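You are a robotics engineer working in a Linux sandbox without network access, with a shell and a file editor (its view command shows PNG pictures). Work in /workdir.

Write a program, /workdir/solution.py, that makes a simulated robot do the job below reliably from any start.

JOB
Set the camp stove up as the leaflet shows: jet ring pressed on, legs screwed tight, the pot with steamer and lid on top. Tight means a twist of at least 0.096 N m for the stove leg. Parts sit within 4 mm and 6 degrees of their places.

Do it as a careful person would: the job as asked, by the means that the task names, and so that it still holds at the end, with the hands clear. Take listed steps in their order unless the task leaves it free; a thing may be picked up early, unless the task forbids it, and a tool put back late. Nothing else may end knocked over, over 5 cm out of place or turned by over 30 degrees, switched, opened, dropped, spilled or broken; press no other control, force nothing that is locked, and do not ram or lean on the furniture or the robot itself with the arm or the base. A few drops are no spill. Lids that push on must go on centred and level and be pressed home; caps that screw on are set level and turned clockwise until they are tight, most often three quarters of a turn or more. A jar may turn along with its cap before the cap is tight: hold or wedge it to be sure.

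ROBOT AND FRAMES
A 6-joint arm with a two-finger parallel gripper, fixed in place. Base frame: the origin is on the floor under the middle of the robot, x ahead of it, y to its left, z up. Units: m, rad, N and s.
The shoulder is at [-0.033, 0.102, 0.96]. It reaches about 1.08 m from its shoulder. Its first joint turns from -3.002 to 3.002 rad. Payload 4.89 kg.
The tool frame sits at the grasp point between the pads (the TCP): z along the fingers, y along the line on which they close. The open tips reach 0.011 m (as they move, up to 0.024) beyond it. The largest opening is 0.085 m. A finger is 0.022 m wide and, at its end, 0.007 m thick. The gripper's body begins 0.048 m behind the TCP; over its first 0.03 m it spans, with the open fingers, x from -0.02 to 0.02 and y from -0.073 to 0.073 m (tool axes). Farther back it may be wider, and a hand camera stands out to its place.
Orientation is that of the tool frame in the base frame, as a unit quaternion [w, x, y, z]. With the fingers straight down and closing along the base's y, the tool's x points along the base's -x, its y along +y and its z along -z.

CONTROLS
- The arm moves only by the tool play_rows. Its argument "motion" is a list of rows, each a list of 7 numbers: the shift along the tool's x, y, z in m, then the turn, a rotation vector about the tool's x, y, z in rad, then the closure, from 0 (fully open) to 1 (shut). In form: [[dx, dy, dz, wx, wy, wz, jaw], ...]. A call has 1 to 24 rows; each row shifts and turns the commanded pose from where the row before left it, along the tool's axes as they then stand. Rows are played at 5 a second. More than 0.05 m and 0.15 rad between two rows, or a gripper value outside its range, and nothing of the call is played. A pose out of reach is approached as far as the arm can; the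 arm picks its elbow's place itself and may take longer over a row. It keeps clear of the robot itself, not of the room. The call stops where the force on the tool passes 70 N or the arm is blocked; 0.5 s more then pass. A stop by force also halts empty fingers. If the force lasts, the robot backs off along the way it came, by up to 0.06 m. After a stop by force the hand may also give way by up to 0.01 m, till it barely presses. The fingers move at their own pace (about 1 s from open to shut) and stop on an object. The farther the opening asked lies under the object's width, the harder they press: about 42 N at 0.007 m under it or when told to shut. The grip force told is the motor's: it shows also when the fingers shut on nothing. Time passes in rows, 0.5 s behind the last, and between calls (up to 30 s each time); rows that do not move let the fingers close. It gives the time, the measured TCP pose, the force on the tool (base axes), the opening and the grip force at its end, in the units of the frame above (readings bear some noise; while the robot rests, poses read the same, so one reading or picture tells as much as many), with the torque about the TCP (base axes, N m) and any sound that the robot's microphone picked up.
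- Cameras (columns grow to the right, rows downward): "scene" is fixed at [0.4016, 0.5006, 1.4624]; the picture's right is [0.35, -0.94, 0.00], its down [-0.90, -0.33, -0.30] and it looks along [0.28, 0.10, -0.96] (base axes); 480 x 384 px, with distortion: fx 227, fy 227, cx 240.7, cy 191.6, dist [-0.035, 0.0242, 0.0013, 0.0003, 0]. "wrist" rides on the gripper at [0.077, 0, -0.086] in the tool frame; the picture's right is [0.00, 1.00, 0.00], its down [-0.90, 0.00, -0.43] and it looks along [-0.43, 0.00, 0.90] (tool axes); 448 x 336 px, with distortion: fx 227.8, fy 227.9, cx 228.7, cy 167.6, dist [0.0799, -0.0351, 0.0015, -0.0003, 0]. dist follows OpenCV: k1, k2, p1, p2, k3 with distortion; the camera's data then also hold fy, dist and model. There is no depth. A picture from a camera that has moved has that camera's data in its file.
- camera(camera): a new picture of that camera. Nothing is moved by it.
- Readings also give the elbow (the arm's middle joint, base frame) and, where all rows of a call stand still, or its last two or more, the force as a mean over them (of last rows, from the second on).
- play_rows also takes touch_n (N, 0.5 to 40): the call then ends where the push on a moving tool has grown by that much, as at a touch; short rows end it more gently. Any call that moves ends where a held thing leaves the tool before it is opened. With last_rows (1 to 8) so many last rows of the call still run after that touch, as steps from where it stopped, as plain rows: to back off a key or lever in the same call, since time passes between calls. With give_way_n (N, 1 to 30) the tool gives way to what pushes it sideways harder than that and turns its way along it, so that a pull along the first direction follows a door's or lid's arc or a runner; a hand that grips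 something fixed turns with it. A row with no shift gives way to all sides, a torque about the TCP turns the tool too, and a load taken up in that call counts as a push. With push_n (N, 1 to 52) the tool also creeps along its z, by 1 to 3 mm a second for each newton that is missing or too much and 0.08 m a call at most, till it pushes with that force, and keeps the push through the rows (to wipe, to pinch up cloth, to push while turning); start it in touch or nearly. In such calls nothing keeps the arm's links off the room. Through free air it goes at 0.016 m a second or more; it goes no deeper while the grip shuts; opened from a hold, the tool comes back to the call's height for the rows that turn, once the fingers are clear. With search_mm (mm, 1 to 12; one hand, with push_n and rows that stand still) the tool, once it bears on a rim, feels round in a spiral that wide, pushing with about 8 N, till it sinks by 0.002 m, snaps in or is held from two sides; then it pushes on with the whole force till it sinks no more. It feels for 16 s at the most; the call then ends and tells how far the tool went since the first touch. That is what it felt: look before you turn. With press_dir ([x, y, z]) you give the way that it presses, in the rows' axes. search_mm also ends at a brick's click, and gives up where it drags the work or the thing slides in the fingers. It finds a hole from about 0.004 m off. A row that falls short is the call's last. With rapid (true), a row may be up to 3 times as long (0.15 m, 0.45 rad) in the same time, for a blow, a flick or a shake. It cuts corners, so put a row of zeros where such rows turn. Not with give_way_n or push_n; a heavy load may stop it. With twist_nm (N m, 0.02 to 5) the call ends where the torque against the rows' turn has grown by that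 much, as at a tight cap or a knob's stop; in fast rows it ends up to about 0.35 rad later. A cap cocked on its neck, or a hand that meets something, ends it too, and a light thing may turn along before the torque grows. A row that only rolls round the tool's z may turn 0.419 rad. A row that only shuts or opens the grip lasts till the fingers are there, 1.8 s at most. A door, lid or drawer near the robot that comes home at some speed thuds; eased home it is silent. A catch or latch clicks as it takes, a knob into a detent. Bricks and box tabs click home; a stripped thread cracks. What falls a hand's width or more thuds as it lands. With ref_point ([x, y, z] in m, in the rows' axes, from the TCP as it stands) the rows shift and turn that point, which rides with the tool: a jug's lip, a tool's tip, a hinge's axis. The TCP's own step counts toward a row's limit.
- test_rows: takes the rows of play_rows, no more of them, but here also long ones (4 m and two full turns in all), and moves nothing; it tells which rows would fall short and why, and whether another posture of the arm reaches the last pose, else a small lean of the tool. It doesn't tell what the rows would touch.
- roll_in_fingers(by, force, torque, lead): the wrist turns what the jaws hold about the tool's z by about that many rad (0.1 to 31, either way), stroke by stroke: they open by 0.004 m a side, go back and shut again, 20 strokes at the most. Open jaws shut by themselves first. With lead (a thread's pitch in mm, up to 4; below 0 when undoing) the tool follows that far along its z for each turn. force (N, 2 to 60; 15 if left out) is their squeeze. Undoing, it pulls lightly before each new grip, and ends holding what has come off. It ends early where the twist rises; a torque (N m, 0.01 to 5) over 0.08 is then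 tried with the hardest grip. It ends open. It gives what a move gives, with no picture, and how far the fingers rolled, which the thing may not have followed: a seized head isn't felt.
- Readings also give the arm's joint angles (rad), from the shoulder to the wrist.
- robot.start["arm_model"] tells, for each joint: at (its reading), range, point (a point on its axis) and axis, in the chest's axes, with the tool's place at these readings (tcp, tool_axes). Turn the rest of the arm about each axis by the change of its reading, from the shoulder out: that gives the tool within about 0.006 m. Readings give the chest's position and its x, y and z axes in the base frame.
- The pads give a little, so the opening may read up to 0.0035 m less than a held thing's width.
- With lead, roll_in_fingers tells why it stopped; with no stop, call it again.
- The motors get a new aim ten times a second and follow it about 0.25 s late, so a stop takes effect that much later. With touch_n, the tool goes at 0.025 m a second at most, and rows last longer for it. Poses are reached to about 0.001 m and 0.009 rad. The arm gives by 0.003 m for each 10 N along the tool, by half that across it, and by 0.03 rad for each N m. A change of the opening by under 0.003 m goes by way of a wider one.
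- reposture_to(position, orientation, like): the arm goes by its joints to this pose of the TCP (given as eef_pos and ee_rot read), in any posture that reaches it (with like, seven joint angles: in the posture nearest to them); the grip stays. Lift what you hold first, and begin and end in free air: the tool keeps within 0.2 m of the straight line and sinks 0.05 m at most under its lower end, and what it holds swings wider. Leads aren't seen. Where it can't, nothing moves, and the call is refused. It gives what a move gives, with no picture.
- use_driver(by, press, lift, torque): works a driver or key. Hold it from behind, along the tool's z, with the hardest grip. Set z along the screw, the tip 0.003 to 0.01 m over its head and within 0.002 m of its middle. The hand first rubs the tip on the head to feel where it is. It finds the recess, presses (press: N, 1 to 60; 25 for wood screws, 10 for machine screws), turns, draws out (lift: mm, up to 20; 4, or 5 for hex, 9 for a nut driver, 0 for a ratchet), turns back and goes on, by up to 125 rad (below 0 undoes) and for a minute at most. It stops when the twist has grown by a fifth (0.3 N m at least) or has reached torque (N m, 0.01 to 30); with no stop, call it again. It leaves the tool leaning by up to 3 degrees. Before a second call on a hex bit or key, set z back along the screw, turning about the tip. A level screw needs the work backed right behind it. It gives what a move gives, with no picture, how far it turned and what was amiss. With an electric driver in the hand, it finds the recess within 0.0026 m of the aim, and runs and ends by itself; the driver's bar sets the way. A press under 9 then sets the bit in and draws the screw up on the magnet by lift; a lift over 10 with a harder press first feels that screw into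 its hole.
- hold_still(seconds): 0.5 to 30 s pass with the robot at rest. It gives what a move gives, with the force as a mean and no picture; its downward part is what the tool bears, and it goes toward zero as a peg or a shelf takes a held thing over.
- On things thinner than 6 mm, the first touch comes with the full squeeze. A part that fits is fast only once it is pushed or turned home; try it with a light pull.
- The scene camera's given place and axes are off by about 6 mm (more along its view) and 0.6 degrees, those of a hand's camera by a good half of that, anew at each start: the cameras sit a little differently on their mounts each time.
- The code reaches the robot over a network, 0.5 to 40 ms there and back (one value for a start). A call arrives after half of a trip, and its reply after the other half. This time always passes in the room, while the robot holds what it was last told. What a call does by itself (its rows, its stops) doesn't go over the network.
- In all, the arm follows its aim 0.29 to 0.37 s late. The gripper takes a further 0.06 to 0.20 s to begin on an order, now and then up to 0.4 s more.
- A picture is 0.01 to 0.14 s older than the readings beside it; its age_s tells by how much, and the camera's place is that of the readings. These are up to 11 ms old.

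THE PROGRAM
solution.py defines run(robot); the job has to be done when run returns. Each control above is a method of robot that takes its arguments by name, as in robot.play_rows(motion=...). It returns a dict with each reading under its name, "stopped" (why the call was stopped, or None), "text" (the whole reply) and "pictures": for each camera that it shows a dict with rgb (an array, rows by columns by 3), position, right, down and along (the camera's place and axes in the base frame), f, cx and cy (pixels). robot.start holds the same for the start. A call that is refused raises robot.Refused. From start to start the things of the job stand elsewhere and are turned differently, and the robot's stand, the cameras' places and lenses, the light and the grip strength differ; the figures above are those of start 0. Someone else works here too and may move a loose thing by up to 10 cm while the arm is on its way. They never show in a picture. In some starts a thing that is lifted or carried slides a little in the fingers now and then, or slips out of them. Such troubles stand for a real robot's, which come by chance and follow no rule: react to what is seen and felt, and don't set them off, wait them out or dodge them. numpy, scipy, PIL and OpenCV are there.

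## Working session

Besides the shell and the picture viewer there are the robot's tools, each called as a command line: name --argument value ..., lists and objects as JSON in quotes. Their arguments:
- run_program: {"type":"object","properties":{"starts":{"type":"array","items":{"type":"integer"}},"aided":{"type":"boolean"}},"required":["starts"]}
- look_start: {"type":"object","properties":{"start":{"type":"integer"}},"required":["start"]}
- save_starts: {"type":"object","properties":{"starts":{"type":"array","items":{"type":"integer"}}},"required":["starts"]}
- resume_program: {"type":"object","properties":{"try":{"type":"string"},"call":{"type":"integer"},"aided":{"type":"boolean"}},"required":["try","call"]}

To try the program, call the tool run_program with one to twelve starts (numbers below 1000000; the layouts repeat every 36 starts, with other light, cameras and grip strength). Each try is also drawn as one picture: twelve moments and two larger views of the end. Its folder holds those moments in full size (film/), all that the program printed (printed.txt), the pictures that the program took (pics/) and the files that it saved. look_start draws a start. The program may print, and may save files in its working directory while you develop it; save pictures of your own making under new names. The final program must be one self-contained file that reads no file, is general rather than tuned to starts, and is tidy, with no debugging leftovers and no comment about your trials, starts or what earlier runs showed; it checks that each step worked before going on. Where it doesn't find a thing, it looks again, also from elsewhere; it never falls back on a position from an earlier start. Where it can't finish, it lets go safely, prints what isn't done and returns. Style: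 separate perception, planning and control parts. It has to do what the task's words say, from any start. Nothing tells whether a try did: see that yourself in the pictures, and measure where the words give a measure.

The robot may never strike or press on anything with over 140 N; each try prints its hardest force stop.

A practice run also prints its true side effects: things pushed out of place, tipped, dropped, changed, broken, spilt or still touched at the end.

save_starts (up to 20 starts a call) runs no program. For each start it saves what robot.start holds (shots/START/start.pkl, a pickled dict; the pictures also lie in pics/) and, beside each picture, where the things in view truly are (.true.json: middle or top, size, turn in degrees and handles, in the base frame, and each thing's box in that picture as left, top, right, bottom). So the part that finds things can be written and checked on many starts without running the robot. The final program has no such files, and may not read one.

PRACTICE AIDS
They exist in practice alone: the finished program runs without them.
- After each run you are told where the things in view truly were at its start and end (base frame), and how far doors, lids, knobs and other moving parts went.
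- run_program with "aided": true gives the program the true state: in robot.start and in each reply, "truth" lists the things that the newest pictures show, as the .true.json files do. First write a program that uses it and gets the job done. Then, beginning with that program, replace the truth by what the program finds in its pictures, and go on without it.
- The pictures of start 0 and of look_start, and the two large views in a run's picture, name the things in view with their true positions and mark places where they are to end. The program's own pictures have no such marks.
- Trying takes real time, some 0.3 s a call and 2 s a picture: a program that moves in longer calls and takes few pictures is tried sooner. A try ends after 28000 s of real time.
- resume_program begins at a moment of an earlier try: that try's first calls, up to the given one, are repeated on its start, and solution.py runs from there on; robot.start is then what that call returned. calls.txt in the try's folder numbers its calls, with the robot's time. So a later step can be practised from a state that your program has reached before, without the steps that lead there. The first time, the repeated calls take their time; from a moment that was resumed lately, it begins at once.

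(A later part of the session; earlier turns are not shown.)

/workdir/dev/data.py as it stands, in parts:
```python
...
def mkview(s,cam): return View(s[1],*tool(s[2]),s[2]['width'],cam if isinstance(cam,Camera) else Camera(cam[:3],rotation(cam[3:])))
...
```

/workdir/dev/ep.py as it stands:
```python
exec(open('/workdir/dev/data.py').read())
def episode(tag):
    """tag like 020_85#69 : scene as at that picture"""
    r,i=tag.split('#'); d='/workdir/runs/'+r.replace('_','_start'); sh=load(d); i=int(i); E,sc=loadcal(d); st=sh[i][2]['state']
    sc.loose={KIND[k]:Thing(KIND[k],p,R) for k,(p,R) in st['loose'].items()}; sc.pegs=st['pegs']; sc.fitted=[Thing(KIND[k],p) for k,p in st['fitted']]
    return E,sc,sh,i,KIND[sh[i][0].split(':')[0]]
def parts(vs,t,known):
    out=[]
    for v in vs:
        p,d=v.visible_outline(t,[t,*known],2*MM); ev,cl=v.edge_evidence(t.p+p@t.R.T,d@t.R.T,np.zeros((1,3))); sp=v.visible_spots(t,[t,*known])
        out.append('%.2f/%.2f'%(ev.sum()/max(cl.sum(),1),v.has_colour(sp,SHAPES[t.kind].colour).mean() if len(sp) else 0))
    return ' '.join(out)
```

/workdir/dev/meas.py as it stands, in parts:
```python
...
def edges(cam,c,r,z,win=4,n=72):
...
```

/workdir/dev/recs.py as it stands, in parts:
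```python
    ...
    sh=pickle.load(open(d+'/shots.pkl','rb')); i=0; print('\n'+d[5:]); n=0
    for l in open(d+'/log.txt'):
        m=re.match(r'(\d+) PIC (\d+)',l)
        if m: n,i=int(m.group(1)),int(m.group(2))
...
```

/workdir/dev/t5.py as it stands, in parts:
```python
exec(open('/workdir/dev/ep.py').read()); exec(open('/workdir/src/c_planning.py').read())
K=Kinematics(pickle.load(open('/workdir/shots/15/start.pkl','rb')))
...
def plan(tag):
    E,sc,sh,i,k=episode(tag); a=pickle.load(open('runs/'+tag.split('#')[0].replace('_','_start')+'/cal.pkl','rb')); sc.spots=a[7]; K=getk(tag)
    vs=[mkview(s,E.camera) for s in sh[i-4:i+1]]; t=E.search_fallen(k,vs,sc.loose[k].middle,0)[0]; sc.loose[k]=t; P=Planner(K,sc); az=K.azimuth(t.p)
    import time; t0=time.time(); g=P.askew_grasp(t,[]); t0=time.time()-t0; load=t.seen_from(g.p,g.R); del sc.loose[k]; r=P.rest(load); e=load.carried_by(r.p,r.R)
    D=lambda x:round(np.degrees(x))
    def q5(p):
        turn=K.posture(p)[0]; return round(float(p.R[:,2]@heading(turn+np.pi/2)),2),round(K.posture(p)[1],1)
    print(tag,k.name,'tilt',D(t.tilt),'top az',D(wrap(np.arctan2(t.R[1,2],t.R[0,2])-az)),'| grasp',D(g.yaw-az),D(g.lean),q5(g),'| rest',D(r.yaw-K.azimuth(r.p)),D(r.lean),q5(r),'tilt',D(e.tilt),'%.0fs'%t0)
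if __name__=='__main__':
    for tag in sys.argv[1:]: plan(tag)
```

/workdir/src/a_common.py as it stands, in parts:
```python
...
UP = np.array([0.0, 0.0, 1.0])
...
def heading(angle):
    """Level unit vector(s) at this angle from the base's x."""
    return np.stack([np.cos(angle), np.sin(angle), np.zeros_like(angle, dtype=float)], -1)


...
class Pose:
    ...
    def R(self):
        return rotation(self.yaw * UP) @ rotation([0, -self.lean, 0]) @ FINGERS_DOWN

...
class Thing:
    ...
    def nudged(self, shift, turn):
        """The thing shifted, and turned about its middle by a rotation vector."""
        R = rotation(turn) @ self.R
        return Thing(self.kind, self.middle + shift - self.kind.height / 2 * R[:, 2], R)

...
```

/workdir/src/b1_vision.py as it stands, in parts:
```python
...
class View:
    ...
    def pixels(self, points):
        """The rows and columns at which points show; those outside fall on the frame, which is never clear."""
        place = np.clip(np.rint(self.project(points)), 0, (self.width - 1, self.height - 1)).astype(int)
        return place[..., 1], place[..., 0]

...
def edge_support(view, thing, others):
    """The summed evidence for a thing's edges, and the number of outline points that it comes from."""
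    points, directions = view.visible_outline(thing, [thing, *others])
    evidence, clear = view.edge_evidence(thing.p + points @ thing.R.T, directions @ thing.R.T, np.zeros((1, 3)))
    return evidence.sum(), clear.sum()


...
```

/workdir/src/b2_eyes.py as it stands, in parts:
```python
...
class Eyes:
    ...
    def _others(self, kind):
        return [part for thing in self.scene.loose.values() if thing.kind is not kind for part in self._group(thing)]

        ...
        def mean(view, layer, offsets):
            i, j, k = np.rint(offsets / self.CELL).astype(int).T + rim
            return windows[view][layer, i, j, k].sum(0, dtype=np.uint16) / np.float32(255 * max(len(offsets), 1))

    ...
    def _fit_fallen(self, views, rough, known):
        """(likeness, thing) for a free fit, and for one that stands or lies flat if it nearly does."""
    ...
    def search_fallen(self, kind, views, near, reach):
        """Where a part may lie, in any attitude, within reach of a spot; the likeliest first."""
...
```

```bash
cd /workdir && cat > dev/t6.py <<'P'
exec(open('/workdir/dev/ep.py').read())
import re
from multiprocessing import Pool
def one(tag):
    E,sc,sh,i,k=episode(tag); vs=[mkview(s,E.camera) for s in sh[i-4:i+1]]; known=E._others(k)
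    T=[t for s in sh[i-1:i+1] for t in s[2]['truth'] if NAMES.get(t['name']) is k and 'centre' in t]
    vs=[v for v in vs if v.clear[v.pixels(sc.loose[k].middle)]]
    b=E.search_fallen(k,vs,sc.loose[k].middle,0)
    if not b: return (k.name,tag,'none')
    t=b[0]; f=max(E._fit_fallen(vs,t.nudged(np.zeros(3),np.pi*t.R[:,0]),known),key=lambda p:p[0])[1]
    face=lambda c:sum(c.R[:,2]@(v.eye-c.middle) for v in vs[-2:])
    m,o=(t,f) if face(t)>face(f) else (f,t)   # m: top towards the camera
    a,bb=(np.array([edge_support(v,c,known) for v in vs[-2:]]).sum(0) for c in(m,o))
    pts=m.p+(np.array([r*heading(x) for r in np.linspace(.2,.75,8)*k.radius for x in np.arange(24)*np.pi/12])+k.height*UP)@m.R.T
    tex=[]; res=[]
    for v in vs:
        if m.R[:,2]@(v.eye-m.middle)/np.linalg.norm(v.eye-m.middle)>.25:
            px=v.pixels(pts); ok=v.clear[px]; tex.append(v.edges[px].max(1)[ok].mean()); B=v.brightness[px][ok]; A=np.c_[pts[ok],np.ones(ok.sum())]; res.append((B-A@np.linalg.lstsq(A,B,rcond=1e-4)[0]).std())
    return (k.name,tag,f"true {T[0]['tilt'] if T else '?'} top-to-cam tilt {np.degrees(m.tilt):.0f} d {a[0]-bb[0]:.0f}/{a[1]-bb[1]:.0f} tex {np.mean(tex):.2f} res {np.mean(res):.3f} n{len(tex)}" if tex else 'no face')
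if __name__=='__main__':
    tags=[]
    for d in sorted(glob.glob('runs/02[012]*')):
        for l in open(d+'/log.txt'):
            m=re.match(r'(\d+) PIC (\d+)',l)
            if m: i=m.group(2)
            if re.match(r'   # found (pot|burner|jet|steamer)',l): tags.append(d[5:].replace('start','')+'#'+i)
    tags=[t for t in tags if os.path.exists('runs/'+t.split('#')[0].replace('_','_start')+'/cal.pkl') and t not in('020_85#87','020_85#92','020_85#97','020_85#102','020_116#167')]
    for r in sorted(Pool(2).map(one,tags)): print(r[0][:4],r[1][2:],r[2].replace('top-to-cam tilt','/'))
P
python3 dev/t6.py 2>&1 | tail -80
```

```text
burn 0_116#16 true 10 / 10 d 132/258 tex 0.38 res 0.550 n5
burn 0_116#21 true 0 / 0 d 91/233 tex 0.39 res 0.413 n5
burn 0_117#16 true 0 / 0 d 87/232 tex 0.41 res 0.503 n5
burn 1_121#16 true 90 / 90 d -39/65 tex 0.23 res 0.024 n2
burn 1_121#21 true ? / 0 d 37/232 tex 0.19 res 0.007 n5
burn 1_121#26 true 90 / 90 d 54/-2 tex 0.42 res 0.329 n2
burn 1_121#31 true 0 / 0 d 100/238 tex 0.37 res 0.491 n5
burn 1_122#16 true 90 / 90 d -34/118 tex 0.19 res 0.020 n1
burn 1_122#21 true 180 / 0 d 41/233 tex 0.21 res 0.008 n5
burn 1_122#26 true 90 / 90 d 94/117 tex 0.44 res 0.367 n2
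burn 1_122#31 true 0 / 0 d 98/235 tex 0.39 res 0.568 n5
burn 2_122#16 true 90 / 90 d -43/117 tex 0.21 res 0.021 n1
burn 2_122#21 true 180 / 0 d 37/232 tex 0.21 res 0.009 n5
burn 2_123#16 true 90 / 90 d -45/64 tex 0.23 res 0.022 n2
burn 2_123#21 true 180 / 0 d 35/225 tex 0.21 res 0.016 n5
burn 2_123#26 true 90 / 90 d 94/64 tex 0.41 res 0.471 n2
burn 2_123#31 true 0 / 0 d 90/229 tex 0.38 res 0.502 n5
burn 2_124#16 true 90 / 90 d -19/121 tex 0.24 res 0.021 n1
burn 2_124#21 true 180 / 0 d 60/238 tex 0.18 res 0.006 n5
burn 2_125#16 true 90 / 90 d -28/121 tex 0.18 res 0.020 n1
burn 2_125#21 true ? / 0 d 43/234 tex 0.21 res 0.008 n5
burn 2_125#26 true 90 / 90 d 104/119 tex 0.46 res 0.421 n2
burn 2_125#31 true 0 / 0 d 107/233 tex 0.40 res 0.542 n5
jet  0_119#26 true 0 / 0 d 13/-131 tex 0.36 res 0.879 n5
jet  0_120#26 true 0 / 0 d 15/-132 tex 0.34 res 0.800 n5
jet  1_121#38 true 90 / 90 d -43/-42 tex 0.23 res 0.146 n2
jet  1_121#43 true 90 / 90 d -85/-90 tex 0.25 res 0.274 n2
jet  1_121#48 true 90 / 90 d -34/-90 tex 0.33 res 0.488 n1
jet  1_121#53 no face
jet  1_121#58 true 0 / 0 d 24/-133 tex 0.34 res 0.939 n5
jet  1_122#38 true 0 / 0 d -2/-126 tex 0.34 res 0.804 n5
jet  2_122#28 true 90 / 90 d -35/-92 tex 0.33 res 0.321 n3
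jet  2_122#33 true 90 / 90 d -31/-92 tex 0.33 res 0.315 n3
jet  2_122#38 true 90 / 90 d -33/-92 tex 0.34 res 0.322 n3
jet  2_122#43 true 90 / 90 d -34/-92 tex 0.32 res 0.312 n3
jet  2_122#48 true 90 / 90 d -32/-92 tex 0.33 res 0.327 n3
jet  2_123#38 true 90 / 90 d -49/-51 tex 0.32 res 0.221 n2
jet  2_123#43 true 90 / 90 d -47/-54 tex 0.34 res 0.249 n2
jet  2_123#48 true 90 / 90 d -44/-91 tex 0.41 res 0.392 n2
jet  2_123#53 true 90 / 90 d -69/-91 tex 0.32 res 0.249 n2
jet  2_123#58 true 90 / 90 d -41/-91 tex 0.41 res 0.379 n2
jet  2_124#28 true 90 / 90 d -68/-92 tex 0.34 res 0.234 n2
jet  2_124#33 no face
jet  2_124#38 true 90 / 90 d -54/-90 tex 0.42 res 0.245 n2
jet  2_124#43 true 90 / 90 d -59/-92 tex 0.30 res 0.257 n1
jet  2_124#48 true 90 / 90 d -52/-90 tex 0.38 res 0.327 n1
jet  2_125#38 true 90 / 90 d -20/0 tex 0.26 res 0.172 n2
jet  2_125#43 true 180 / 2 d -65/-131 tex 0.36 res 0.247 n5
jet  2_125#48 true 90 / 90 d 20/-1 tex 0.36 res 0.461 n2
jet  2_125#53 true 0 / 0 d 16/-132 tex 0.34 res 0.895 n5
pot 0_117#80 true 0 / 0 d 132/231 tex 0.38 res 0.460 n5
pot 0_85#70 true 180 / 0 d 51/231 tex 0.19 res 0.016 n3
pot 1_121#65 true 0 / 0 d 147/230 tex 0.40 res 0.543 n5
pot 1_122#45 true 0 / 0 d 124/230 tex 0.40 res 0.478 n5
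pot 2_122#55 true 90 / 90 d -13/0 tex 0.29 res 0.024 n2
pot 2_122#60 true ? / 0 d 36/232 tex 0.19 res 0.011 n5
pot 2_123#65 true 0 / 0 d 125/231 tex 0.41 res 0.442 n5
pot 2_124#55 true 90 / 90 d 3/0 tex 0.25 res 0.045 n2
pot 2_124#60 true 180 / 0 d 64/231 tex 0.18 res 0.012 n5
pot 2_125#60 true 90 / 90 d -8/1 tex 0.22 res 0.049 n2
pot 2_125#65 true ? / 0 d 40/231 tex 0.19 res 0.011 n5
stea 0_85#82 true 0 / 0 d 80/130 tex 0.32 res 0.192 n5
stea 1_121#72 true 0 / 0 d 158/119 tex 0.37 res 0.203 n5
stea 2_122#67 true ? / 80 d 142/85 tex 0.24 res 0.117 n3
stea 2_122#72 true ? / 80 d 144/87 tex 0.26 res 0.125 n3
stea 2_122#77 true ? / 0 d 148/105 tex 0.35 res 0.231 n5
stea 2_123#72 true 80 / 80 d 197/179 tex 0.33 res 0.201 n3
stea 2_123#77 true 80 / 80 d 169/173 tex 0.32 res 0.209 n3
stea 2_123#82 true 0 / 0 d 147/93 tex 0.35 res 0.199 n5
stea 2_124#67 true 80 / 81 d 171/172 tex 0.32 res 0.156 n4
stea 2_124#72 true 80 / 81 d 111/86 tex 0.30 res 0.124 n3
stea 2_124#77 true 0 / 3 d 125/90 tex 0.36 res 0.235 n5
stea 2_125#72 true ? / 81 d 142/-3 tex 0.29 res 0.199 n2
stea 2_125#77 true ? / 80 d 142/-4 tex 0.29 res 0.186 n2
stea 2_125#82 true ? / 0 d 170/99 tex 0.36 res 0.245 n5
```

```bash
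cd /workdir; ls; ls dev; wc -l src/*.py; cat dev/build.sh; cat dev/ed.py
```

```text
dev
pics
runs
shots
solution.py
src
start0
v
aid_eyes.py
build.sh
cam.py
cols.py
corr9.npy
data.py
drop.py
e_job_old.txt
ed.py
ep.py
events.py
evid.pkl
evid.py
evshow.py
fake.py
fallen.py
flip.py
lay.py
lg.sh
lib0.py
lib1.py
meas.py
mont.py
mounts.pkl
notes.py
orth.py
over.py
pics.py
rec.py
recs.py
rims.py
show.py
t1.py
t2.py
t3.py
t4.py
t5.py
t6.py
t_blob.py
t_cl.py
t_ea.py
t_ep.py
t_fall.py
t_fp.py
t_lc.py
t_surv.py
t_survey.py
t_track.py
t_w.py
tab.py
truemount.py
  204 src/a_common.py
  391 src/b1_vision.py
  388 src/b2_eyes.py
  382 src/c_planning.py
  142 src/d_control.py
  432 src/e_job.py
 1939 total
#!/bin/bash
# build.sh rec|final [extra dev file]
cd /workdir
case $1 in
 rec) for f in src/[a-e]*_*.py; do cat $f; echo; done | cat - dev/rec.py $2 > solution.py;;
 final) python3 - <<'P'
import glob,re
s='\n\n\n'.join(open(f).read().strip('\n') for f in sorted(glob.glob('src/[a-e]*_*.py')))+'\n'
s=re.sub(r'(?m)^ *note\(.*\n','',s)
open('solution.py','w').write(s)
P
;;
esac
python3 -c "import ast;ast.parse(open('solution.py').read())"
class Ed:
    def __init__(s,p): s.p='/workdir/src/'+p; s.s=open(s.p).read()
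    def __call__(s,a,b,n=1):
        assert s.s.count(a)==n,(s.s.count(a),a)
        s.s=s.s.replace(a,b); open(s.p,'w').write(s.s)
```

```bash
cd /workdir; cat src/a_common.py; cat src/b1_vision.py
```

```text
"""Assemble the camp stove: burner, wick, jet ring, legs, shield, trivet, pot, steamer and lid.

The file has five parts: geometry and part data, perception, planning, control, and the job itself.
Lengths are in m, angles in rad, and places in the robot's base frame unless said otherwise.
"""
from copy import copy
from dataclasses import dataclass, field, replace
from functools import cached_property

import cv2
import numpy as np
from numpy.lib.stride_tricks import sliding_window_view
from scipy.optimize import least_squares
from scipy.spatial.transform import Rotation

# ======================================================================================
# Geometry and part data
# ======================================================================================

MM = 0.001
UP = np.array([0.0, 0.0, 1.0])
FINGERS_DOWN = np.diag([-1.0, 1.0, -1.0])
FULL_OPENING = 0.0853
FINGER_HALF_WIDTH = 11 * MM
THIRDS = np.arange(3) * 2 * np.pi / 3


def rotation(vector):
    return Rotation.from_rotvec(vector).as_matrix()


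def heading(angle):
    """Level unit vector(s) at this angle from the base's x."""
    return np.stack([np.cos(angle), np.sin(angle), np.zeros_like(angle, dtype=float)], -1)


def wrap(angle, period=2 * np.pi):
    return (angle + period / 2) % period - period / 2


def level_distance(a, b):
    return float(np.hypot(a[0] - b[0], a[1] - b[1]))


def finger_reach(opening):
    """How far the finger tips stand beyond the TCP; they ride on a parallelogram."""
    return np.sqrt(0.05715 ** 2 - (opening / 2 - 0.0049) ** 2) - 0.03254


@dataclass(frozen=True)
class Pose:
    """A tool pose. The camera trails the heading `yaw`; `lean` swings the finger tips towards it.

    The yaw is not wrapped, so that it also tells how far the last joint is wound up.
    """
    p: np.ndarray
    yaw: float
    lean: float = 0.0

    def lowest_tip(self, opening):
        """The height of the finger tips' lowest corner."""
        return self.p[2] - finger_reach(opening) * np.cos(self.lean) - FINGER_HALF_WIDTH * abs(np.sin(self.lean))

    @property
    def R(self):
        return rotation(self.yaw * UP) @ rotation([0, -self.lean, 0]) @ FINGERS_DOWN

    def shifted(self, by):
        return replace(self, p=self.p + by)

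    def at_height(self, z):
        return self.shifted((z - self.p[2]) * UP)

    def towards(self, other, share):
        return Pose(self.p + share * (other.p - self.p), self.yaw + share * (other.yaw - self.yaw),
                    self.lean + share * (other.lean - self.lean))


@dataclass(frozen=True)
class Kind:
    """What is known about a part. Heights count from its underside, `seat` from the table."""
    name: str
    radius: float
    height: float
    width: float = 0.0    # between the pads when gripped
    tips: float = 0.0     # height at which the finger tips grip it
    offset: float = 0.0   # from its axis to the middle between the pads, along the closing line
    seat: float = 0.0     # height of its underside in the finished stove
    entry: float = 0.0    # height over the seat at which it first meets what guides it
    slack: float = 0.0    # height over the seat at which it counts as put in


def _kind(name, **sizes):
    return Kind(name, **{key: value * MM for key, value in sizes.items()})


FOOT = _kind("stove foot", radius=68, height=18, width=5.5, tips=13.5, offset=65.2)
STUD = _kind("stud", radius=3, height=11, seat=12)
EASEL = _kind("leaflet", radius=210, height=265)
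HOLDER = _kind("leg holder", radius=24, height=5)
BURNER = _kind("burner", radius=28, height=36, width=56, tips=12, seat=12, entry=7, slack=2.5)
WICK = _kind("wick tube", radius=16.5, height=40, width=33, tips=28, seat=16, entry=32, slack=12)
RING = _kind("jet ring", radius=28.5, height=20, width=57, tips=4, seat=40, entry=10, slack=2.5)
LEG = _kind("leg", radius=8, height=88, width=16, tips=53, seat=16, entry=8, slack=3)
SHIELD = _kind("wind shield", radius=60, height=58, width=3, tips=34, offset=58.5, seat=12, entry=88, slack=2.5)
TRIVET = _kind("trivet", radius=55, height=10, width=75.3, tips=1.5, offset=17.3, seat=82, entry=18, slack=3)
POT = _kind("pot", radius=39.5, height=66, width=79, tips=42, seat=92, entry=8, slack=2)
STEAMER = _kind("steamer", radius=39.5, height=40, width=79, tips=28, seat=132, entry=26, slack=3)
LID = _kind("lid", radius=40.5, height=27, width=18, tips=11, seat=165, entry=7, slack=2.5)

CUPS = (BURNER, RING, POT, STEAMER)
STUD_CIRCLE = 46 * MM
PEG_SPACING = 48 * MM
LEG_THREAD = 4 * MM
LEG_SHOULDER = 70 * MM
NOMINAL_TABLE = 0.74
EASEL_DEPTH, EASEL_SLOPE = 0.193, np.radians(35)


@dataclass(frozen=True)
class Thing:
    """A part somewhere: `p` is the middle of its underside, and R's z is its axis.

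    R's x points to a stud of the foot, to an eye of the trivet, along the holder and into the leaflet.
    """
    kind: Kind
    p: np.ndarray
    R: np.ndarray = field(default_factory=lambda: np.eye(3))

    @property
    def yaw(self):
        return float(np.arctan2(self.R[1, 0], self.R[0, 0]))

    @property
    def tilt(self):
        return float(np.arccos(np.clip(self.R[2, 2], -1, 1)))

    @property
    def middle(self):
        return self.p + self.kind.height / 2 * self.R[:, 2]

    @property
    def bottom(self):
        return self.middle[2] - self._half_height()

    @property
    def top(self):
        return self.middle[2] + self._half_height()

    def _half_height(self):
        return self.kind.height / 2 * abs(np.cos(self.tilt)) + self.kind.radius * np.sin(self.tilt)

    def nudged(self, shift, turn):
        """The thing shifted, and turned about its middle by a rotation vector."""
        R = rotation(turn) @ self.R
        return Thing(self.kind, self.middle + shift - self.kind.height / 2 * R[:, 2], R)

    def moved(self, dx=0.0, dy=0.0, turn=0.0, dz=0.0):
        return Thing(self.kind, self.p + (dx, dy, dz), rotation(turn * UP) @ self.R)

    def carried_by(self, p, R):
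        """The same thing, given in a frame that stands at p and is turned by R."""
        return Thing(self.kind, p + R @ self.p, R @ self.R)

    def seen_from(self, p, R):
        return Thing(self.kind, R.T @ (self.p - p), R.T @ self.R)


@dataclass
class Scene:
    """Where everything is believed to be."""
    table: float = NOMINAL_TABLE
    loose: dict = field(default_factory=dict)    # kind -> Thing standing on the table, foot and holder included
    fitted: list = field(default_factory=list)   # parts on the stove, in the foot's frame
    pegs: list = field(default_factory=lambda: [-1, 0, 1])  # pegs of the holder that still bear a leg
    spots: list = field(default_factory=list)    # places on the table where parts have stood
    easel: Thing = None                          # the leaflet: p is the middle of its front edge
    clutter: np.ndarray = field(default_factory=lambda: np.zeros((0, 2)))  # spots covered by other things

    def stove(self):
        foot = self.loose[FOOT]
        return [foot] + [part.carried_by(foot.p, foot.R) for part in self.fitted]

    def leg_on_peg(self, peg):
        holder = self.loose[HOLDER]
        return Thing(LEG, np.array([peg * PEG_SPACING, 0, HOLDER.height])).carried_by(holder.p, holder.R)

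    def to_easel(self, points):
        """Roughly how far points are from the leaflet's easel; below zero inside it."""
        if self.easel is None:
            return np.full(len(points), np.inf)
        depth, aside, up = ((points - self.easel.p) @ self.easel.R).T
        return np.max([abs(aside) - EASEL.radius, depth - EASEL_DEPTH, up - EASEL.height,
                       up * np.sin(EASEL_SLOPE) - depth * np.cos(EASEL_SLOPE)], axis=0)

    def things(self):
        found = [thing for kind, thing in self.loose.items() if kind is not FOOT]
        legs = [self.leg_on_peg(peg) for peg in self.pegs] if HOLDER in self.loose else []
        return found + legs + (self.stove() if FOOT in self.loose else [])


class Setback(Exception):
    """A step did not work, but may be tried again."""

# ======================================================================================
# Perception: pictures, the parts' outlines, and fitting the one to the other
# ======================================================================================

@dataclass(frozen=True)
class Shape:
    """How a part looks, in mm and in its own frame."""
    spots: tuple         # points on its surface that have its colour
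    colour: tuple        # ranges of log red/green, log blue/green and log brightness, against the table's
    least: float = 0.2   # the likeness from which it counts as seen
    blob: tuple = ()     # (inner radius, outer radius, height) of the patch that it makes from afar
    tubes: tuple = ()    # (x, y, inner radius, outer radius, bottom, top): solids that hide things
    rims: tuple = ()     # (x, y, radius, height): circles that show as edges
    sides: tuple = ()    # (x, y, radius, bottom, top): cylinders whose flanks show as edges
    lines: tuple = ()    # (from, to): straight edges
    symmetry: float = 0  # the turn after which it looks the same; zero if it is round
    tilts: float = 180   # degrees of tilt that cover the ways in which it may lie


def _on_axis(*rows):
    return tuple((0, 0, *row) for row in rows)


def _threefold(distances, *rows):
    return tuple((*(distance * heading(angle))[:2], *row) for angle in THIRDS for distance in distances for row in rows)


def _circles(*rows):
    return tuple(r * heading(angle) + z * UP for r, z in rows for angle in np.arange(12) * np.pi / 6)


def _polygon(*corners):
    return tuple(zip(corners, corners[1:] + corners[:1]))


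TABLE_COLOUR = ((-0.05, 0.05), (-0.06, 0.05), (-2.0, 1.0))
TABLE_BESIDE_RED = ((-0.05, 0.2), (-0.08, 0.06), (-2.0, 0.15))
STEEL = ((0.0, 0.15), (0.02, 0.17), (-1.5, 1.5))
RED = ((0.35, 4.0), (-0.3, 0.25), (-4.0, 0.5))
SHAPES = {
    FOOT: Shape(
        _circles((15, 12), (39, 12), (53, 12), (65, 16)), ((-0.12, 0.01), (-0.3, -0.07), (-2.0, 0.25)), 0.26,
        blob=(0, 66, 14), tubes=_on_axis((0, 68, 0, 12), (62.5, 67.6, 12, 16), (29.3, 32.4, 12, 17)),
        rims=_on_axis((68, 0.4), (67.6, 16.2), (62.4, 15.8), (32.3, 17.2))),
    STUD: Shape(
        _circles((1.5, 11)), STEEL,
        tubes=_on_axis((0, 3, 0, 11)), rims=_on_axis((3, 0.3), (2.8, 10.7)), sides=_on_axis((3, 0, 11))),
    EASEL: Shape(
        tuple((0.7 * z, y, z) for y in (-206, -200, -105, 0, 105, 200, 206) for z in (9, 45, 90, 160)),
        ((0.04, 0.2), (-0.01, 0.15), (-0.2, 2.0)), 0.15,
        lines=_polygon((0, 211, 3), (0, -211, 3), (184, -211, 265), (184, 211, 265)), symmetry=2 * np.pi),
    HOLDER: Shape(
        tuple((x, y, 5) for x in (-63, -56, -24, 24, 56, 63) for y in (-18, -12, 12, 18)),
        ((0.08, 0.2), (-0.14, -0.01), (-0.8, 0.4)), 0.25,
        blob=(0, 60, 5), lines=_polygon((68, 24, 5), (-68, 24, 5), (-68, -24, 5), (68, -24, 5)), symmetry=np.pi),
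    BURNER: Shape(
        _circles((21, 36), (26, 29), (28, 14), (17.5, 22), (16, 0)),
        ((0.1, 0.58), (-2.5, -0.22), (-2.5, 0.5)), 0.35,
        blob=(0, 28, 28), tubes=_on_axis((17.5, 27.8, 1, 28), (17.5, 24.5, 28, 35.5), (0, 27.8, 1, 4)),
        rims=_on_axis((27.9, 1.2), (27.7, 28.1), (24.6, 36.1), (17.4, 35.4)), sides=_on_axis((28, 1, 28))),
    WICK: Shape(
        _circles((13, 40), (16.5, 25)), ((0.03, 0.2), (-0.2, 0.12), (-0.8, 2.0)), 0.26,
        blob=(0, 16, 35), tubes=_on_axis((9, 16.5, 0, 40)),
        rims=_on_axis((16.4, 0.3), (16.4, 40.2), (8.9, 40)), sides=_on_axis((16.5, 0, 40)), tilts=90),
    RING: Shape(
        _circles((16, 20), (24, 20), (20, 0)), ((0.3, 0.85), (-0.7, -0.14), (-1.8, 0.6)), 0.33,
        blob=(10, 28, 18), tubes=_on_axis((10.8, 28.5, 17, 20), (25.5, 28.5, 0.5, 17)),
        rims=_on_axis((28.5, 0.6), (25.4, 0.4), (28.4, 20.1), (10.8, 20.1)), sides=_on_axis((28.5, 0.5, 20))),
    LEG: Shape(
        _circles((2, 88), (5.5, 70)), ((0.025, 0.22), (0.025, 0.22), (-2.0, 2.0)), 0.15,
        tubes=_on_axis((0, 8, 1, 70), (0, 4, 70, 87.4)),
        rims=_on_axis((8, 1), (7.9, 70.1), (3.9, 87.4)), sides=_on_axis((8, 1, 70), (4, 70, 87))),
    SHIELD: Shape(
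        _circles((58.5, 58), (57, 45), (60, 45)), STEEL, 0.28,
        blob=(54, 63, 50), tubes=_on_axis((57, 60, 0.5, 58)),
        rims=_on_axis((60, 0.3), (56.9, 0.7), (59.9, 58.1), (57, 58.1)), sides=_on_axis((60, 0, 58)), tilts=90),
    TRIVET: Shape(
        _circles((15.5, 10)) + _threefold((25, 32, 39, 53), (10,)), ((0.02, 0.16), (0.03, 0.19), (-2.0, -0.45)), 0.2,
        blob=(9, 23, 8), symmetry=THIRDS[1], tilts=45,
        tubes=(_on_axis((11, 20, 0.5, 10)) + _threefold((46,), (5, 9, 0.5, 10))
               + _threefold((21, 25, 29, 33, 37), (0, 3.7, 0.5, 10))),
        rims=(_on_axis((10.9, 10), (20.1, 10), (11.1, 0.8), (20, 0.5))
              + _threefold((46,), (8.9, 10), (5, 9.7), (8.9, 0.5))),
        lines=tuple([rotation(angle * UP) @ (x, y, z) for x in (21, 37)]
                    for angle in THIRDS for y in (-3.7, 3.7) for z in (0.5, 10))),
    POT: Shape(
        _circles((38, 66), (36.5, 45), (39.5, 33), (20, 4), (20, 0)), RED, 0.4,
        blob=(0, 40, 55), tubes=_on_axis((36.5, 39.5, 1.3, 66), (0, 39.5, 1.3, 4)),
        rims=_on_axis((39.5, 1.4), (39.3, 66.2), (36.5, 65.9)), sides=_on_axis((39.5, 1.4, 66))),
    STEAMER: Shape(
        _circles((36, 40), (32.2, 25), (20, 4), (20, 0)), STEEL, 0.28,
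        blob=(0, 39, 35), tubes=_on_axis((32.2, 35, 1, 26.5), (32.2, 39.5, 26.5, 40), (0, 35, 1, 4)),
        rims=_on_axis((35, 1.1), (39.4, 26.5), (39.4, 40.1), (32.2, 39.8)),
        sides=_on_axis((35, 1, 26), (39.5, 26.5, 40))),
    LID: Shape(
        _circles((20, 10), (34, 10)), RED, 0.44,
        blob=(10, 40, 10), tubes=_on_axis((0, 40.5, 7, 9), (0, 8.7, 9, 26)),
        rims=_on_axis((40.5, 9), (8.6, 10), (8.7, 25.9)), sides=_on_axis((8.8, 10, 26))),
}


def attitudes(kind, step=np.pi / 16):
    """Rotations, about a step apart, for all the ways in which a part may lie."""
    shape = SHAPES[kind]
    return [rotation(tilt * heading(azimuth)) @ rotation(spin * UP)
            for tilt in np.arange(0, np.radians(shape.tilts) + step / 2, step)
            for azimuth in np.linspace(0, 2 * np.pi, max(1, round(2 * np.pi * np.sin(tilt) / step)), endpoint=False)
            for spin in np.arange(0, shape.symmetry or step, step)]


def outline(thing, eye, spacing):
    """Points along a thing's edges as they show from the eye, and the edges' directions, in its own frame."""
    shape, step = SHAPES[thing.kind], spacing / MM
    eye = thing.R.T @ (eye - thing.p) / MM
    lines, points, directions = list(shape.lines), [], []
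    for x, y, radius, z in shape.rims:
        angles = np.linspace(0, 2 * np.pi, max(10, int(2 * np.pi * radius / step)), endpoint=False)
        points.append([x, y, z] + radius * heading(angles))
        directions.append(heading(angles + np.pi / 2))
    for x, y, radius, bottom, top in shape.sides:
        distance = level_distance(eye, (x, y))
        if distance > 1.5 * radius:
            for flank in np.arctan2(eye[1] - y, eye[0] - x) + np.array([-1, 1]) * np.arccos(radius / distance):
< truncated lines 328-333 >
...t) / length, (count, 1)))
    return np.vstack(points) * MM, np.vstack(directions)


def colour_spots(thing):
    """Where a thing shows its colour. Polished metal does so where it faces up; elsewhere it mirrors the table."""
    shape = SHAPES[thing.kind]
    spots, crest = list(shape.spots), heading(np.arctan2(thing.R[2, 1], thing.R[2, 0]))
    if thing.kind is not LID and np.sin(thing.tilt) > 0.8:
        for _, _, radius, bottom, top in shape.sides:
            spots += [radius * crest + z * UP for z in np.arange(bottom + 3, top - 2, 100 * MM / thing.kind.radius / 5)]
    return thing.p + MM * np.array(spots) @ thing.R.T


def hidden(points, eye, thing, margin):
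    """Which points the thing hides from the eye, if it were thicker by the margin."""
    covered, grow = np.zeros(len(points), bool), margin / MM
    sights, middle = points - eye, thing.middle - eye
    passing = np.linalg.norm(np.cross(sights, middle), axis=1) / np.linalg.norm(sights, axis=1)
    if passing.min() > np.hypot(thing.kind.radius, thing.kind.height / 2) + 2 * abs(margin):
        return covered
    start = (points - thing.p) @ thing.R / MM
    ray = thing.R.T @ (eye - thing.p) / MM - start
    rise = np.where(abs(ray[:, 2]) < 1e-6, 1e-6, ray[:, 2])
    for x, y, inner, outer, bottom, top in SHAPES[thing.kind].tubes:
        first, last = np.clip(np.sort([(z - start[:, 2]) / rise for z in (bottom - grow, top + grow)], axis=0), 0, 1)
        across = start[:, :2] - (x, y)
        nearest = np.clip(-(across * ray[:, :2]).sum(1) / ((ray[:, :2] ** 2).sum(1) + 1e-9), first, last)
        least, *ends = (np.linalg.norm(across + share[:, None] * ray[:, :2], axis=1) for share in (nearest, first, last))
        covered |= (last > first) & (least < outer + grow) & ((np.maximum(*ends) > inner - grow) | (inner == 0))
    return covered


def finger_solids(opening):
    """Corner points (tool frame) of convex solids that together cover the gripper."""
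    pad, tip = opening / 2 / MM, finger_reach(opening) / MM
    finger = [[(11, pad, tip), (11, pad + 7, tip), (11, pad, tip - 38), (11, pad + 9, tip - 38)],
              [(14, pad + 2, tip - 38), (14, pad + 16, tip - 38), (14, pad + 22, tip - 52), (14, pad, tip - 52)],
              [(20, pad + 1, tip - 48), (20, pad + 12, tip - 48), (20, 24, -72), (20, 8, -72)],
              [(14, pad + 16, tip - 43), (14, pad + 26, tip - 50), (14, 66, -72), (14, 45, -72)]]
    solids = [[(sx * x, side * y, z) for x, y, z in solid for sx in (-1, 1)] for solid in finger for side in (-1, 1)]
    return [np.array(solid) * MM for solid in solids]


def contrast(change):
    """A relative change of red, green and blue, with its hue stressed: shadows change the brightness alone."""
    grey = change.mean(-1, keepdims=True)
    return grey + 5 * (change - grey)


@dataclass
class Camera:
    """What is learnt about the hand camera at the start of the job."""
    shift: np.ndarray = field(default_factory=lambda: np.zeros(3))  # from its given place, in its own axes
    turn: np.ndarray = field(default_factory=lambda: np.eye(3))     # from its given axes
    tint: np.ndarray = None                                         # log red/green and blue/green of the table


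class View:
    """A picture from the hand camera, with the maps of edges and colours that parts are matched against."""

    DIRECTIONS = 8

    def __init__(self, picture, tool_p, tool_R, opening, camera):
        self.rgb, self.tool_p, self.tool_R, self.camera = picture["rgb"], tool_p, tool_R, camera
        self.height, self.width = self.rgb.shape[:2]
        self._p = np.array(picture["position"], float)
        self._R = Rotation.from_matrix(np.array([picture[axis] for axis in ("right", "down", "along")]).T).as_matrix()
        self._focal = np.array([picture["f"], picture.get("fy", picture["f"])])
        self._centre = np.array([picture["cx"], picture["cy"]])
        self._distortion = picture.get("dist", [0.0] * 5)
        self.smooth = cv2.GaussianBlur(self.rgb.astype(np.float32), (0, 0), 0.7)
        tones = np.log(self.smooth + 4)
        self.brightness, self.hues = tones[..., 1], tones[..., ::2] - tones[..., 1:2]
        self.glare = (self.smooth[..., :2].min(2) > 248) & (self.smooth[..., 2] > 225)
        self.edges = self._edge_maps()
        self.clear = self._clear_of_fingers(opening)
        self.telling = self.clear

    @property
    def eye(self):
        return self._p + self._R @ self.camera.shift

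    def project(self, points):
        local = (points - self.eye) @ (self._R @ self.camera.turn)
        depth = np.maximum(local[..., 2], 0.01)
        x, y = local[..., 0] / depth, local[..., 1] / depth
        k1, k2, p1, p2, k3 = self._distortion
        r2 = np.minimum(x * x + y * y, 2.0)
        scale = 1 + r2 * (k1 + r2 * (k2 + r2 * k3))
        return self._centre + self._focal * np.stack([x * scale + 2 * p1 * x * y + p2 * (r2 + 2 * x * x),
                                                      y * scale + 2 * p2 * x * y + p1 * (r2 + 2 * y * y)], -1)

    def pixels(self, points):
        """The rows and columns at which points show; those outside fall on the frame, which is never clear."""
        place = np.clip(np.rint(self.project(points)), 0, (self.width - 1, self.height - 1)).astype(int)
        return place[..., 1], place[..., 0]

    def normals(self, points, directions):
        along = self.project(points + 0.2 * MM * directions) - self.project(points)
        return along[..., ::-1] * (-1, 1) / (np.linalg.norm(along, axis=-1, keepdims=True) + 1e-9)

    def _edge_maps(self):
        """For each direction across an edge, how clearly each pixel lies on such an edge (0 to 1)."""
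        level = cv2.blur(self.smooth, (5, 5)) + 20
        dx, dy = (contrast(cv2.Sobel(self.smooth, cv2.CV_32F, *order, scale=1 / 8) / level)
                  for order in ((1, 0), (0, 1)))
        slopes = np.stack([np.linalg.norm(dx * np.cos(angle) + dy * np.sin(angle), axis=2)
                           for angle in np.arange(self.DIRECTIONS) * np.pi / self.DIRECTIONS], -1).astype(np.float32)
        steepest = cv2.dilate(slopes.max(2), np.ones((5, 5)))[..., None]
        return np.maximum(slopes - np.roll(slopes, self.DIRECTIONS // 2, 2), 0) / (steepest + 0.04)

    def _clear_of_fingers(self, opening):
        clear = np.zeros((self.height, self.width), np.uint8)
        clear[3:-16, 3:-3] = 1
        for solid in finger_solids(opening):
            corners = np.rint(self.project(self.tool_p + solid @ self.tool_R.T)).astype(np.int32)
            cv2.fillConvexPoly(clear, cv2.convexHull(corners), 0)
        return cv2.erode(clear, np.ones((5, 5))).astype(bool)

    @cached_property
    def colours(self):
        """Hues and brightness against those of the table round about."""
        hues = self.hues - self.camera.tint
        table = ((np.linalg.norm(hues, axis=2) < 0.07) & self.clear & (self.smooth[..., 1] > 35)).astype(np.float32)
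        usual = np.average(self.brightness, weights=table + 1e-6)
        total, share = (cv2.GaussianBlur(image, (0, 0), 25) for image in (table * self.brightness, table))
        return np.dstack([hues, self.brightness - (total + 1e-4 * usual) / (share + 1e-4)])

    def _coloured(self, pixels, colour):
        """Which pixels show a colour. Glare has no hue, and passes for any colour that may be very bright."""
        (low, high), colours = np.array(colour).T, self.colours[pixels]
        within = ((colours > low) & (colours < high)).all(-1)
        return (within | self.glare[pixels] & (high[2] > 1.2)) & self.telling[pixels]

    def has_colour(self, points, colour):
        return self._coloured(self.pixels(points), colour)

    def shows(self, points, things, owner=None):
        """Which points are in sight. Those that lie on the owner may graze it."""
        shows = self.clear[self.pixels(points)]
        for thing in things:
            if shows.any():
                shows[shows] = ~hidden(points[shows], self.eye, thing, -0.3 * MM if thing is owner else 0.7 * MM)
        return shows

    def visible_outline(self, thing, others=(), spacing=2 * MM):
        """The part of a thing's outline that shows here, in its own frame."""
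        points, directions = outline(thing, self.eye, spacing)
        shows = self.shows(thing.p + points @ thing.R.T, [thing, *others], thing)
        return points[shows], directions[shows]

    def visible_spots(self, thing, others=()):
        spots = colour_spots(thing)
        return spots[self.shows(spots, [thing, *others], thing)]

    def edge_layers(self, points, directions):
        """Which of the edge maps suits each outline point."""
        normals = self.normals(points, directions)
        return np.rint(np.arctan2(normals[:, 1], normals[:, 0]) * self.DIRECTIONS / np.pi).astype(int) % self.DIRECTIONS

    def edge_evidence(self, points, directions, shifts):
        """How clearly an edge shows at each point (columns) for each shift (rows), and whether it is in sight."""
        pixels = self.pixels(points + shifts[:, None])
        return self.edges[(*pixels, self.edge_layers(points, directions))] * self.telling[pixels], self.clear[pixels]

    def without(self, easel):
        """The same view, but the leaflet with its drawings of the parts speaks for nothing in it."""
        view, telling = copy(self), np.uint8(self.clear)
        if easel:
            face = [(0.7 * z, y, z) for y in np.linspace(-1, 1, 9) * EASEL.radius for z in np.linspace(0, EASEL.height, 9)]
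            corners = np.rint(self.project(easel.p + face @ easel.R.T)).astype(np.int32)
            cv2.fillConvexPoly(telling, cv2.convexHull(corners), 0)
        view.telling = cv2.erode(telling, np.ones((5, 5))).astype(bool)
        return view

    def clues(self, colour, known):
        """Maps for a coarse search: the edges that known things do not explain, widened, and lastly the colour."""
        explained = np.zeros(self.edges.shape, np.uint8)
        for thing in known:
            points, directions = self.visible_outline(thing, known, MM)
            points, directions = thing.p + points @ thing.R.T, directions @ thing.R.T
            for layers in self.edge_layers(points, directions) + np.array([[-1], [0], [1]]):
                explained[(*self.pixels(points), layers % self.DIRECTIONS)] = 1
        unexplained = self.telling[..., None] > cv2.dilate(explained, np.ones((5, 5)))
        edges = cv2.dilate(self.edges * unexplained, np.ones((5, 5)))
        edges = np.maximum(edges - 0.5 * np.roll(edges, self.DIRECTIONS // 2, 2), 0)
        return np.uint8(255 * np.dstack([edges, self._coloured(..., colour)]))

    def nearest_edges(self, points, directions, reach):
        """For each outline point: the pixel of the best edge within reach across it, the normal, and a weight."""
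        centres, normals = self.project(points), self.normals(points, directions)
        steps = np.arange(-reach - 1, reach + 1.01, 0.5)
        probes = (centres[:, None] + steps[:, None] * normals[:, None]).astype(np.float32)
        profile = cv2.remap(self.smooth, probes[..., 0], probes[..., 1], cv2.INTER_CUBIC)
        change = (profile[:, 2:] - profile[:, :-2]) / (profile.mean(1, keepdims=True) + 20)
        slope = np.linalg.norm(contrast(change), axis=2)
        before, middle, after = slope[:, :-2], slope[:, 1:-1], slope[:, 2:]
        peaks = np.where((middle >= before) & (middle > after), middle, 0)
        offsets = steps[2:-2] + 0.25 * (before - after) / np.minimum(before - 2 * middle + after, -1e-6)
        best = np.arange(len(points)), (peaks * np.exp(-(steps[2:-2] / reach) ** 2)).argmax(1)
        weights = peaks[best] ** 2 / (peaks[best] ** 2 + 0.06 ** 2)
        return centres + np.clip(offsets[best], -reach, reach)[:, None] * normals, normals, weights


def fit(views, arrange, spread, others=(), reaches=(3.0, 2.0, 1.5), start=None):
    """The small changes x for which the things arrange(x) best match the edges in the views.

    `spread` tells how large each change is likely to be, and `others` are things that may hide them.
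    """
    spread = np.asarray(spread, float)
    x = np.zeros(len(spread)) if start is None else np.asarray(start, float)
    for reach in reaches:
        things, marks = arrange(x), []
        for view in views:
            for index, thing in enumerate(things):
                points, directions = view.visible_outline(thing, [*things, *others])
                if len(points):
                    found = view.nearest_edges(thing.p + points @ thing.R.T, directions @ thing.R.T, reach)
                    marks.append((view, index, points, *found))
        if not marks:
            break

        def misses(changes):
            moved = arrange(changes)
            return np.concatenate([((view.project(moved[i].p + points @ moved[i].R.T) - edge) * normal).sum(1)
                                   for view, i, points, edge, normal, _ in marks])

        miss, trust = misses(x), 0.25 * np.concatenate([mark[-1] for mark in marks])
        slopes = np.stack([(misses(x + 0.01 * nudge) - miss) / 0.01 for nudge in np.diag(spread)], 1)
        step = np.zeros(len(x))
        for _ in range(6):
            weights = trust / (1 + ((miss + slopes @ step) / (0.3 * reach)) ** 2)
            step = -np.linalg.solve(slopes.T @ (weights[:, None] * slopes) + np.eye(len(x)),
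                                    slopes.T @ (weights * miss) + x / spread)
        x = x + step * spread
    return x


def edge_support(view, thing, others):
    """The summed evidence for a thing's edges, and the number of outline points that it comes from."""
    points, directions = view.visible_outline(thing, [thing, *others])
    evidence, clear = view.edge_evidence(thing.p + points @ thing.R.T, directions @ thing.R.T, np.zeros((1, 3)))
    return evidence.sum(), clear.sum()


def likeness(view, things, others, shifts, spacing):
    """How much the view looks like the things at each shift, from 0 to 1, and how many outline points tell so."""
    edges, seen, coloured, spots = (np.zeros(len(shifts)) for _ in range(4))
    for thing in things:
        points, directions = view.visible_outline(thing, [*things, *others], spacing)
        evidence, clear = view.edge_evidence(thing.p + points @ thing.R.T, directions @ thing.R.T, shifts)
        edges, seen = edges + evidence.sum(1), seen + clear.sum(1)
        surface = view.visible_spots(thing, [*things, *others]) + shifts[:, None]
        coloured += view.has_colour(surface, SHAPES[thing.kind].colour).sum(1)
        spots += view.clear[view.pixels(surface)].sum(1)
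    return edges / np.maximum(seen, 1) * np.sqrt((coloured + 1) / (spots + 2)), seen


def square(reach, step):
    """A square grid of level shifts."""
    line = np.arange(-round(reach / step), round(reach / step) + 1) * step
    return np.stack(np.meshgrid(line, line, [0.0], indexing="ij"), -1)[:, :, 0]
```

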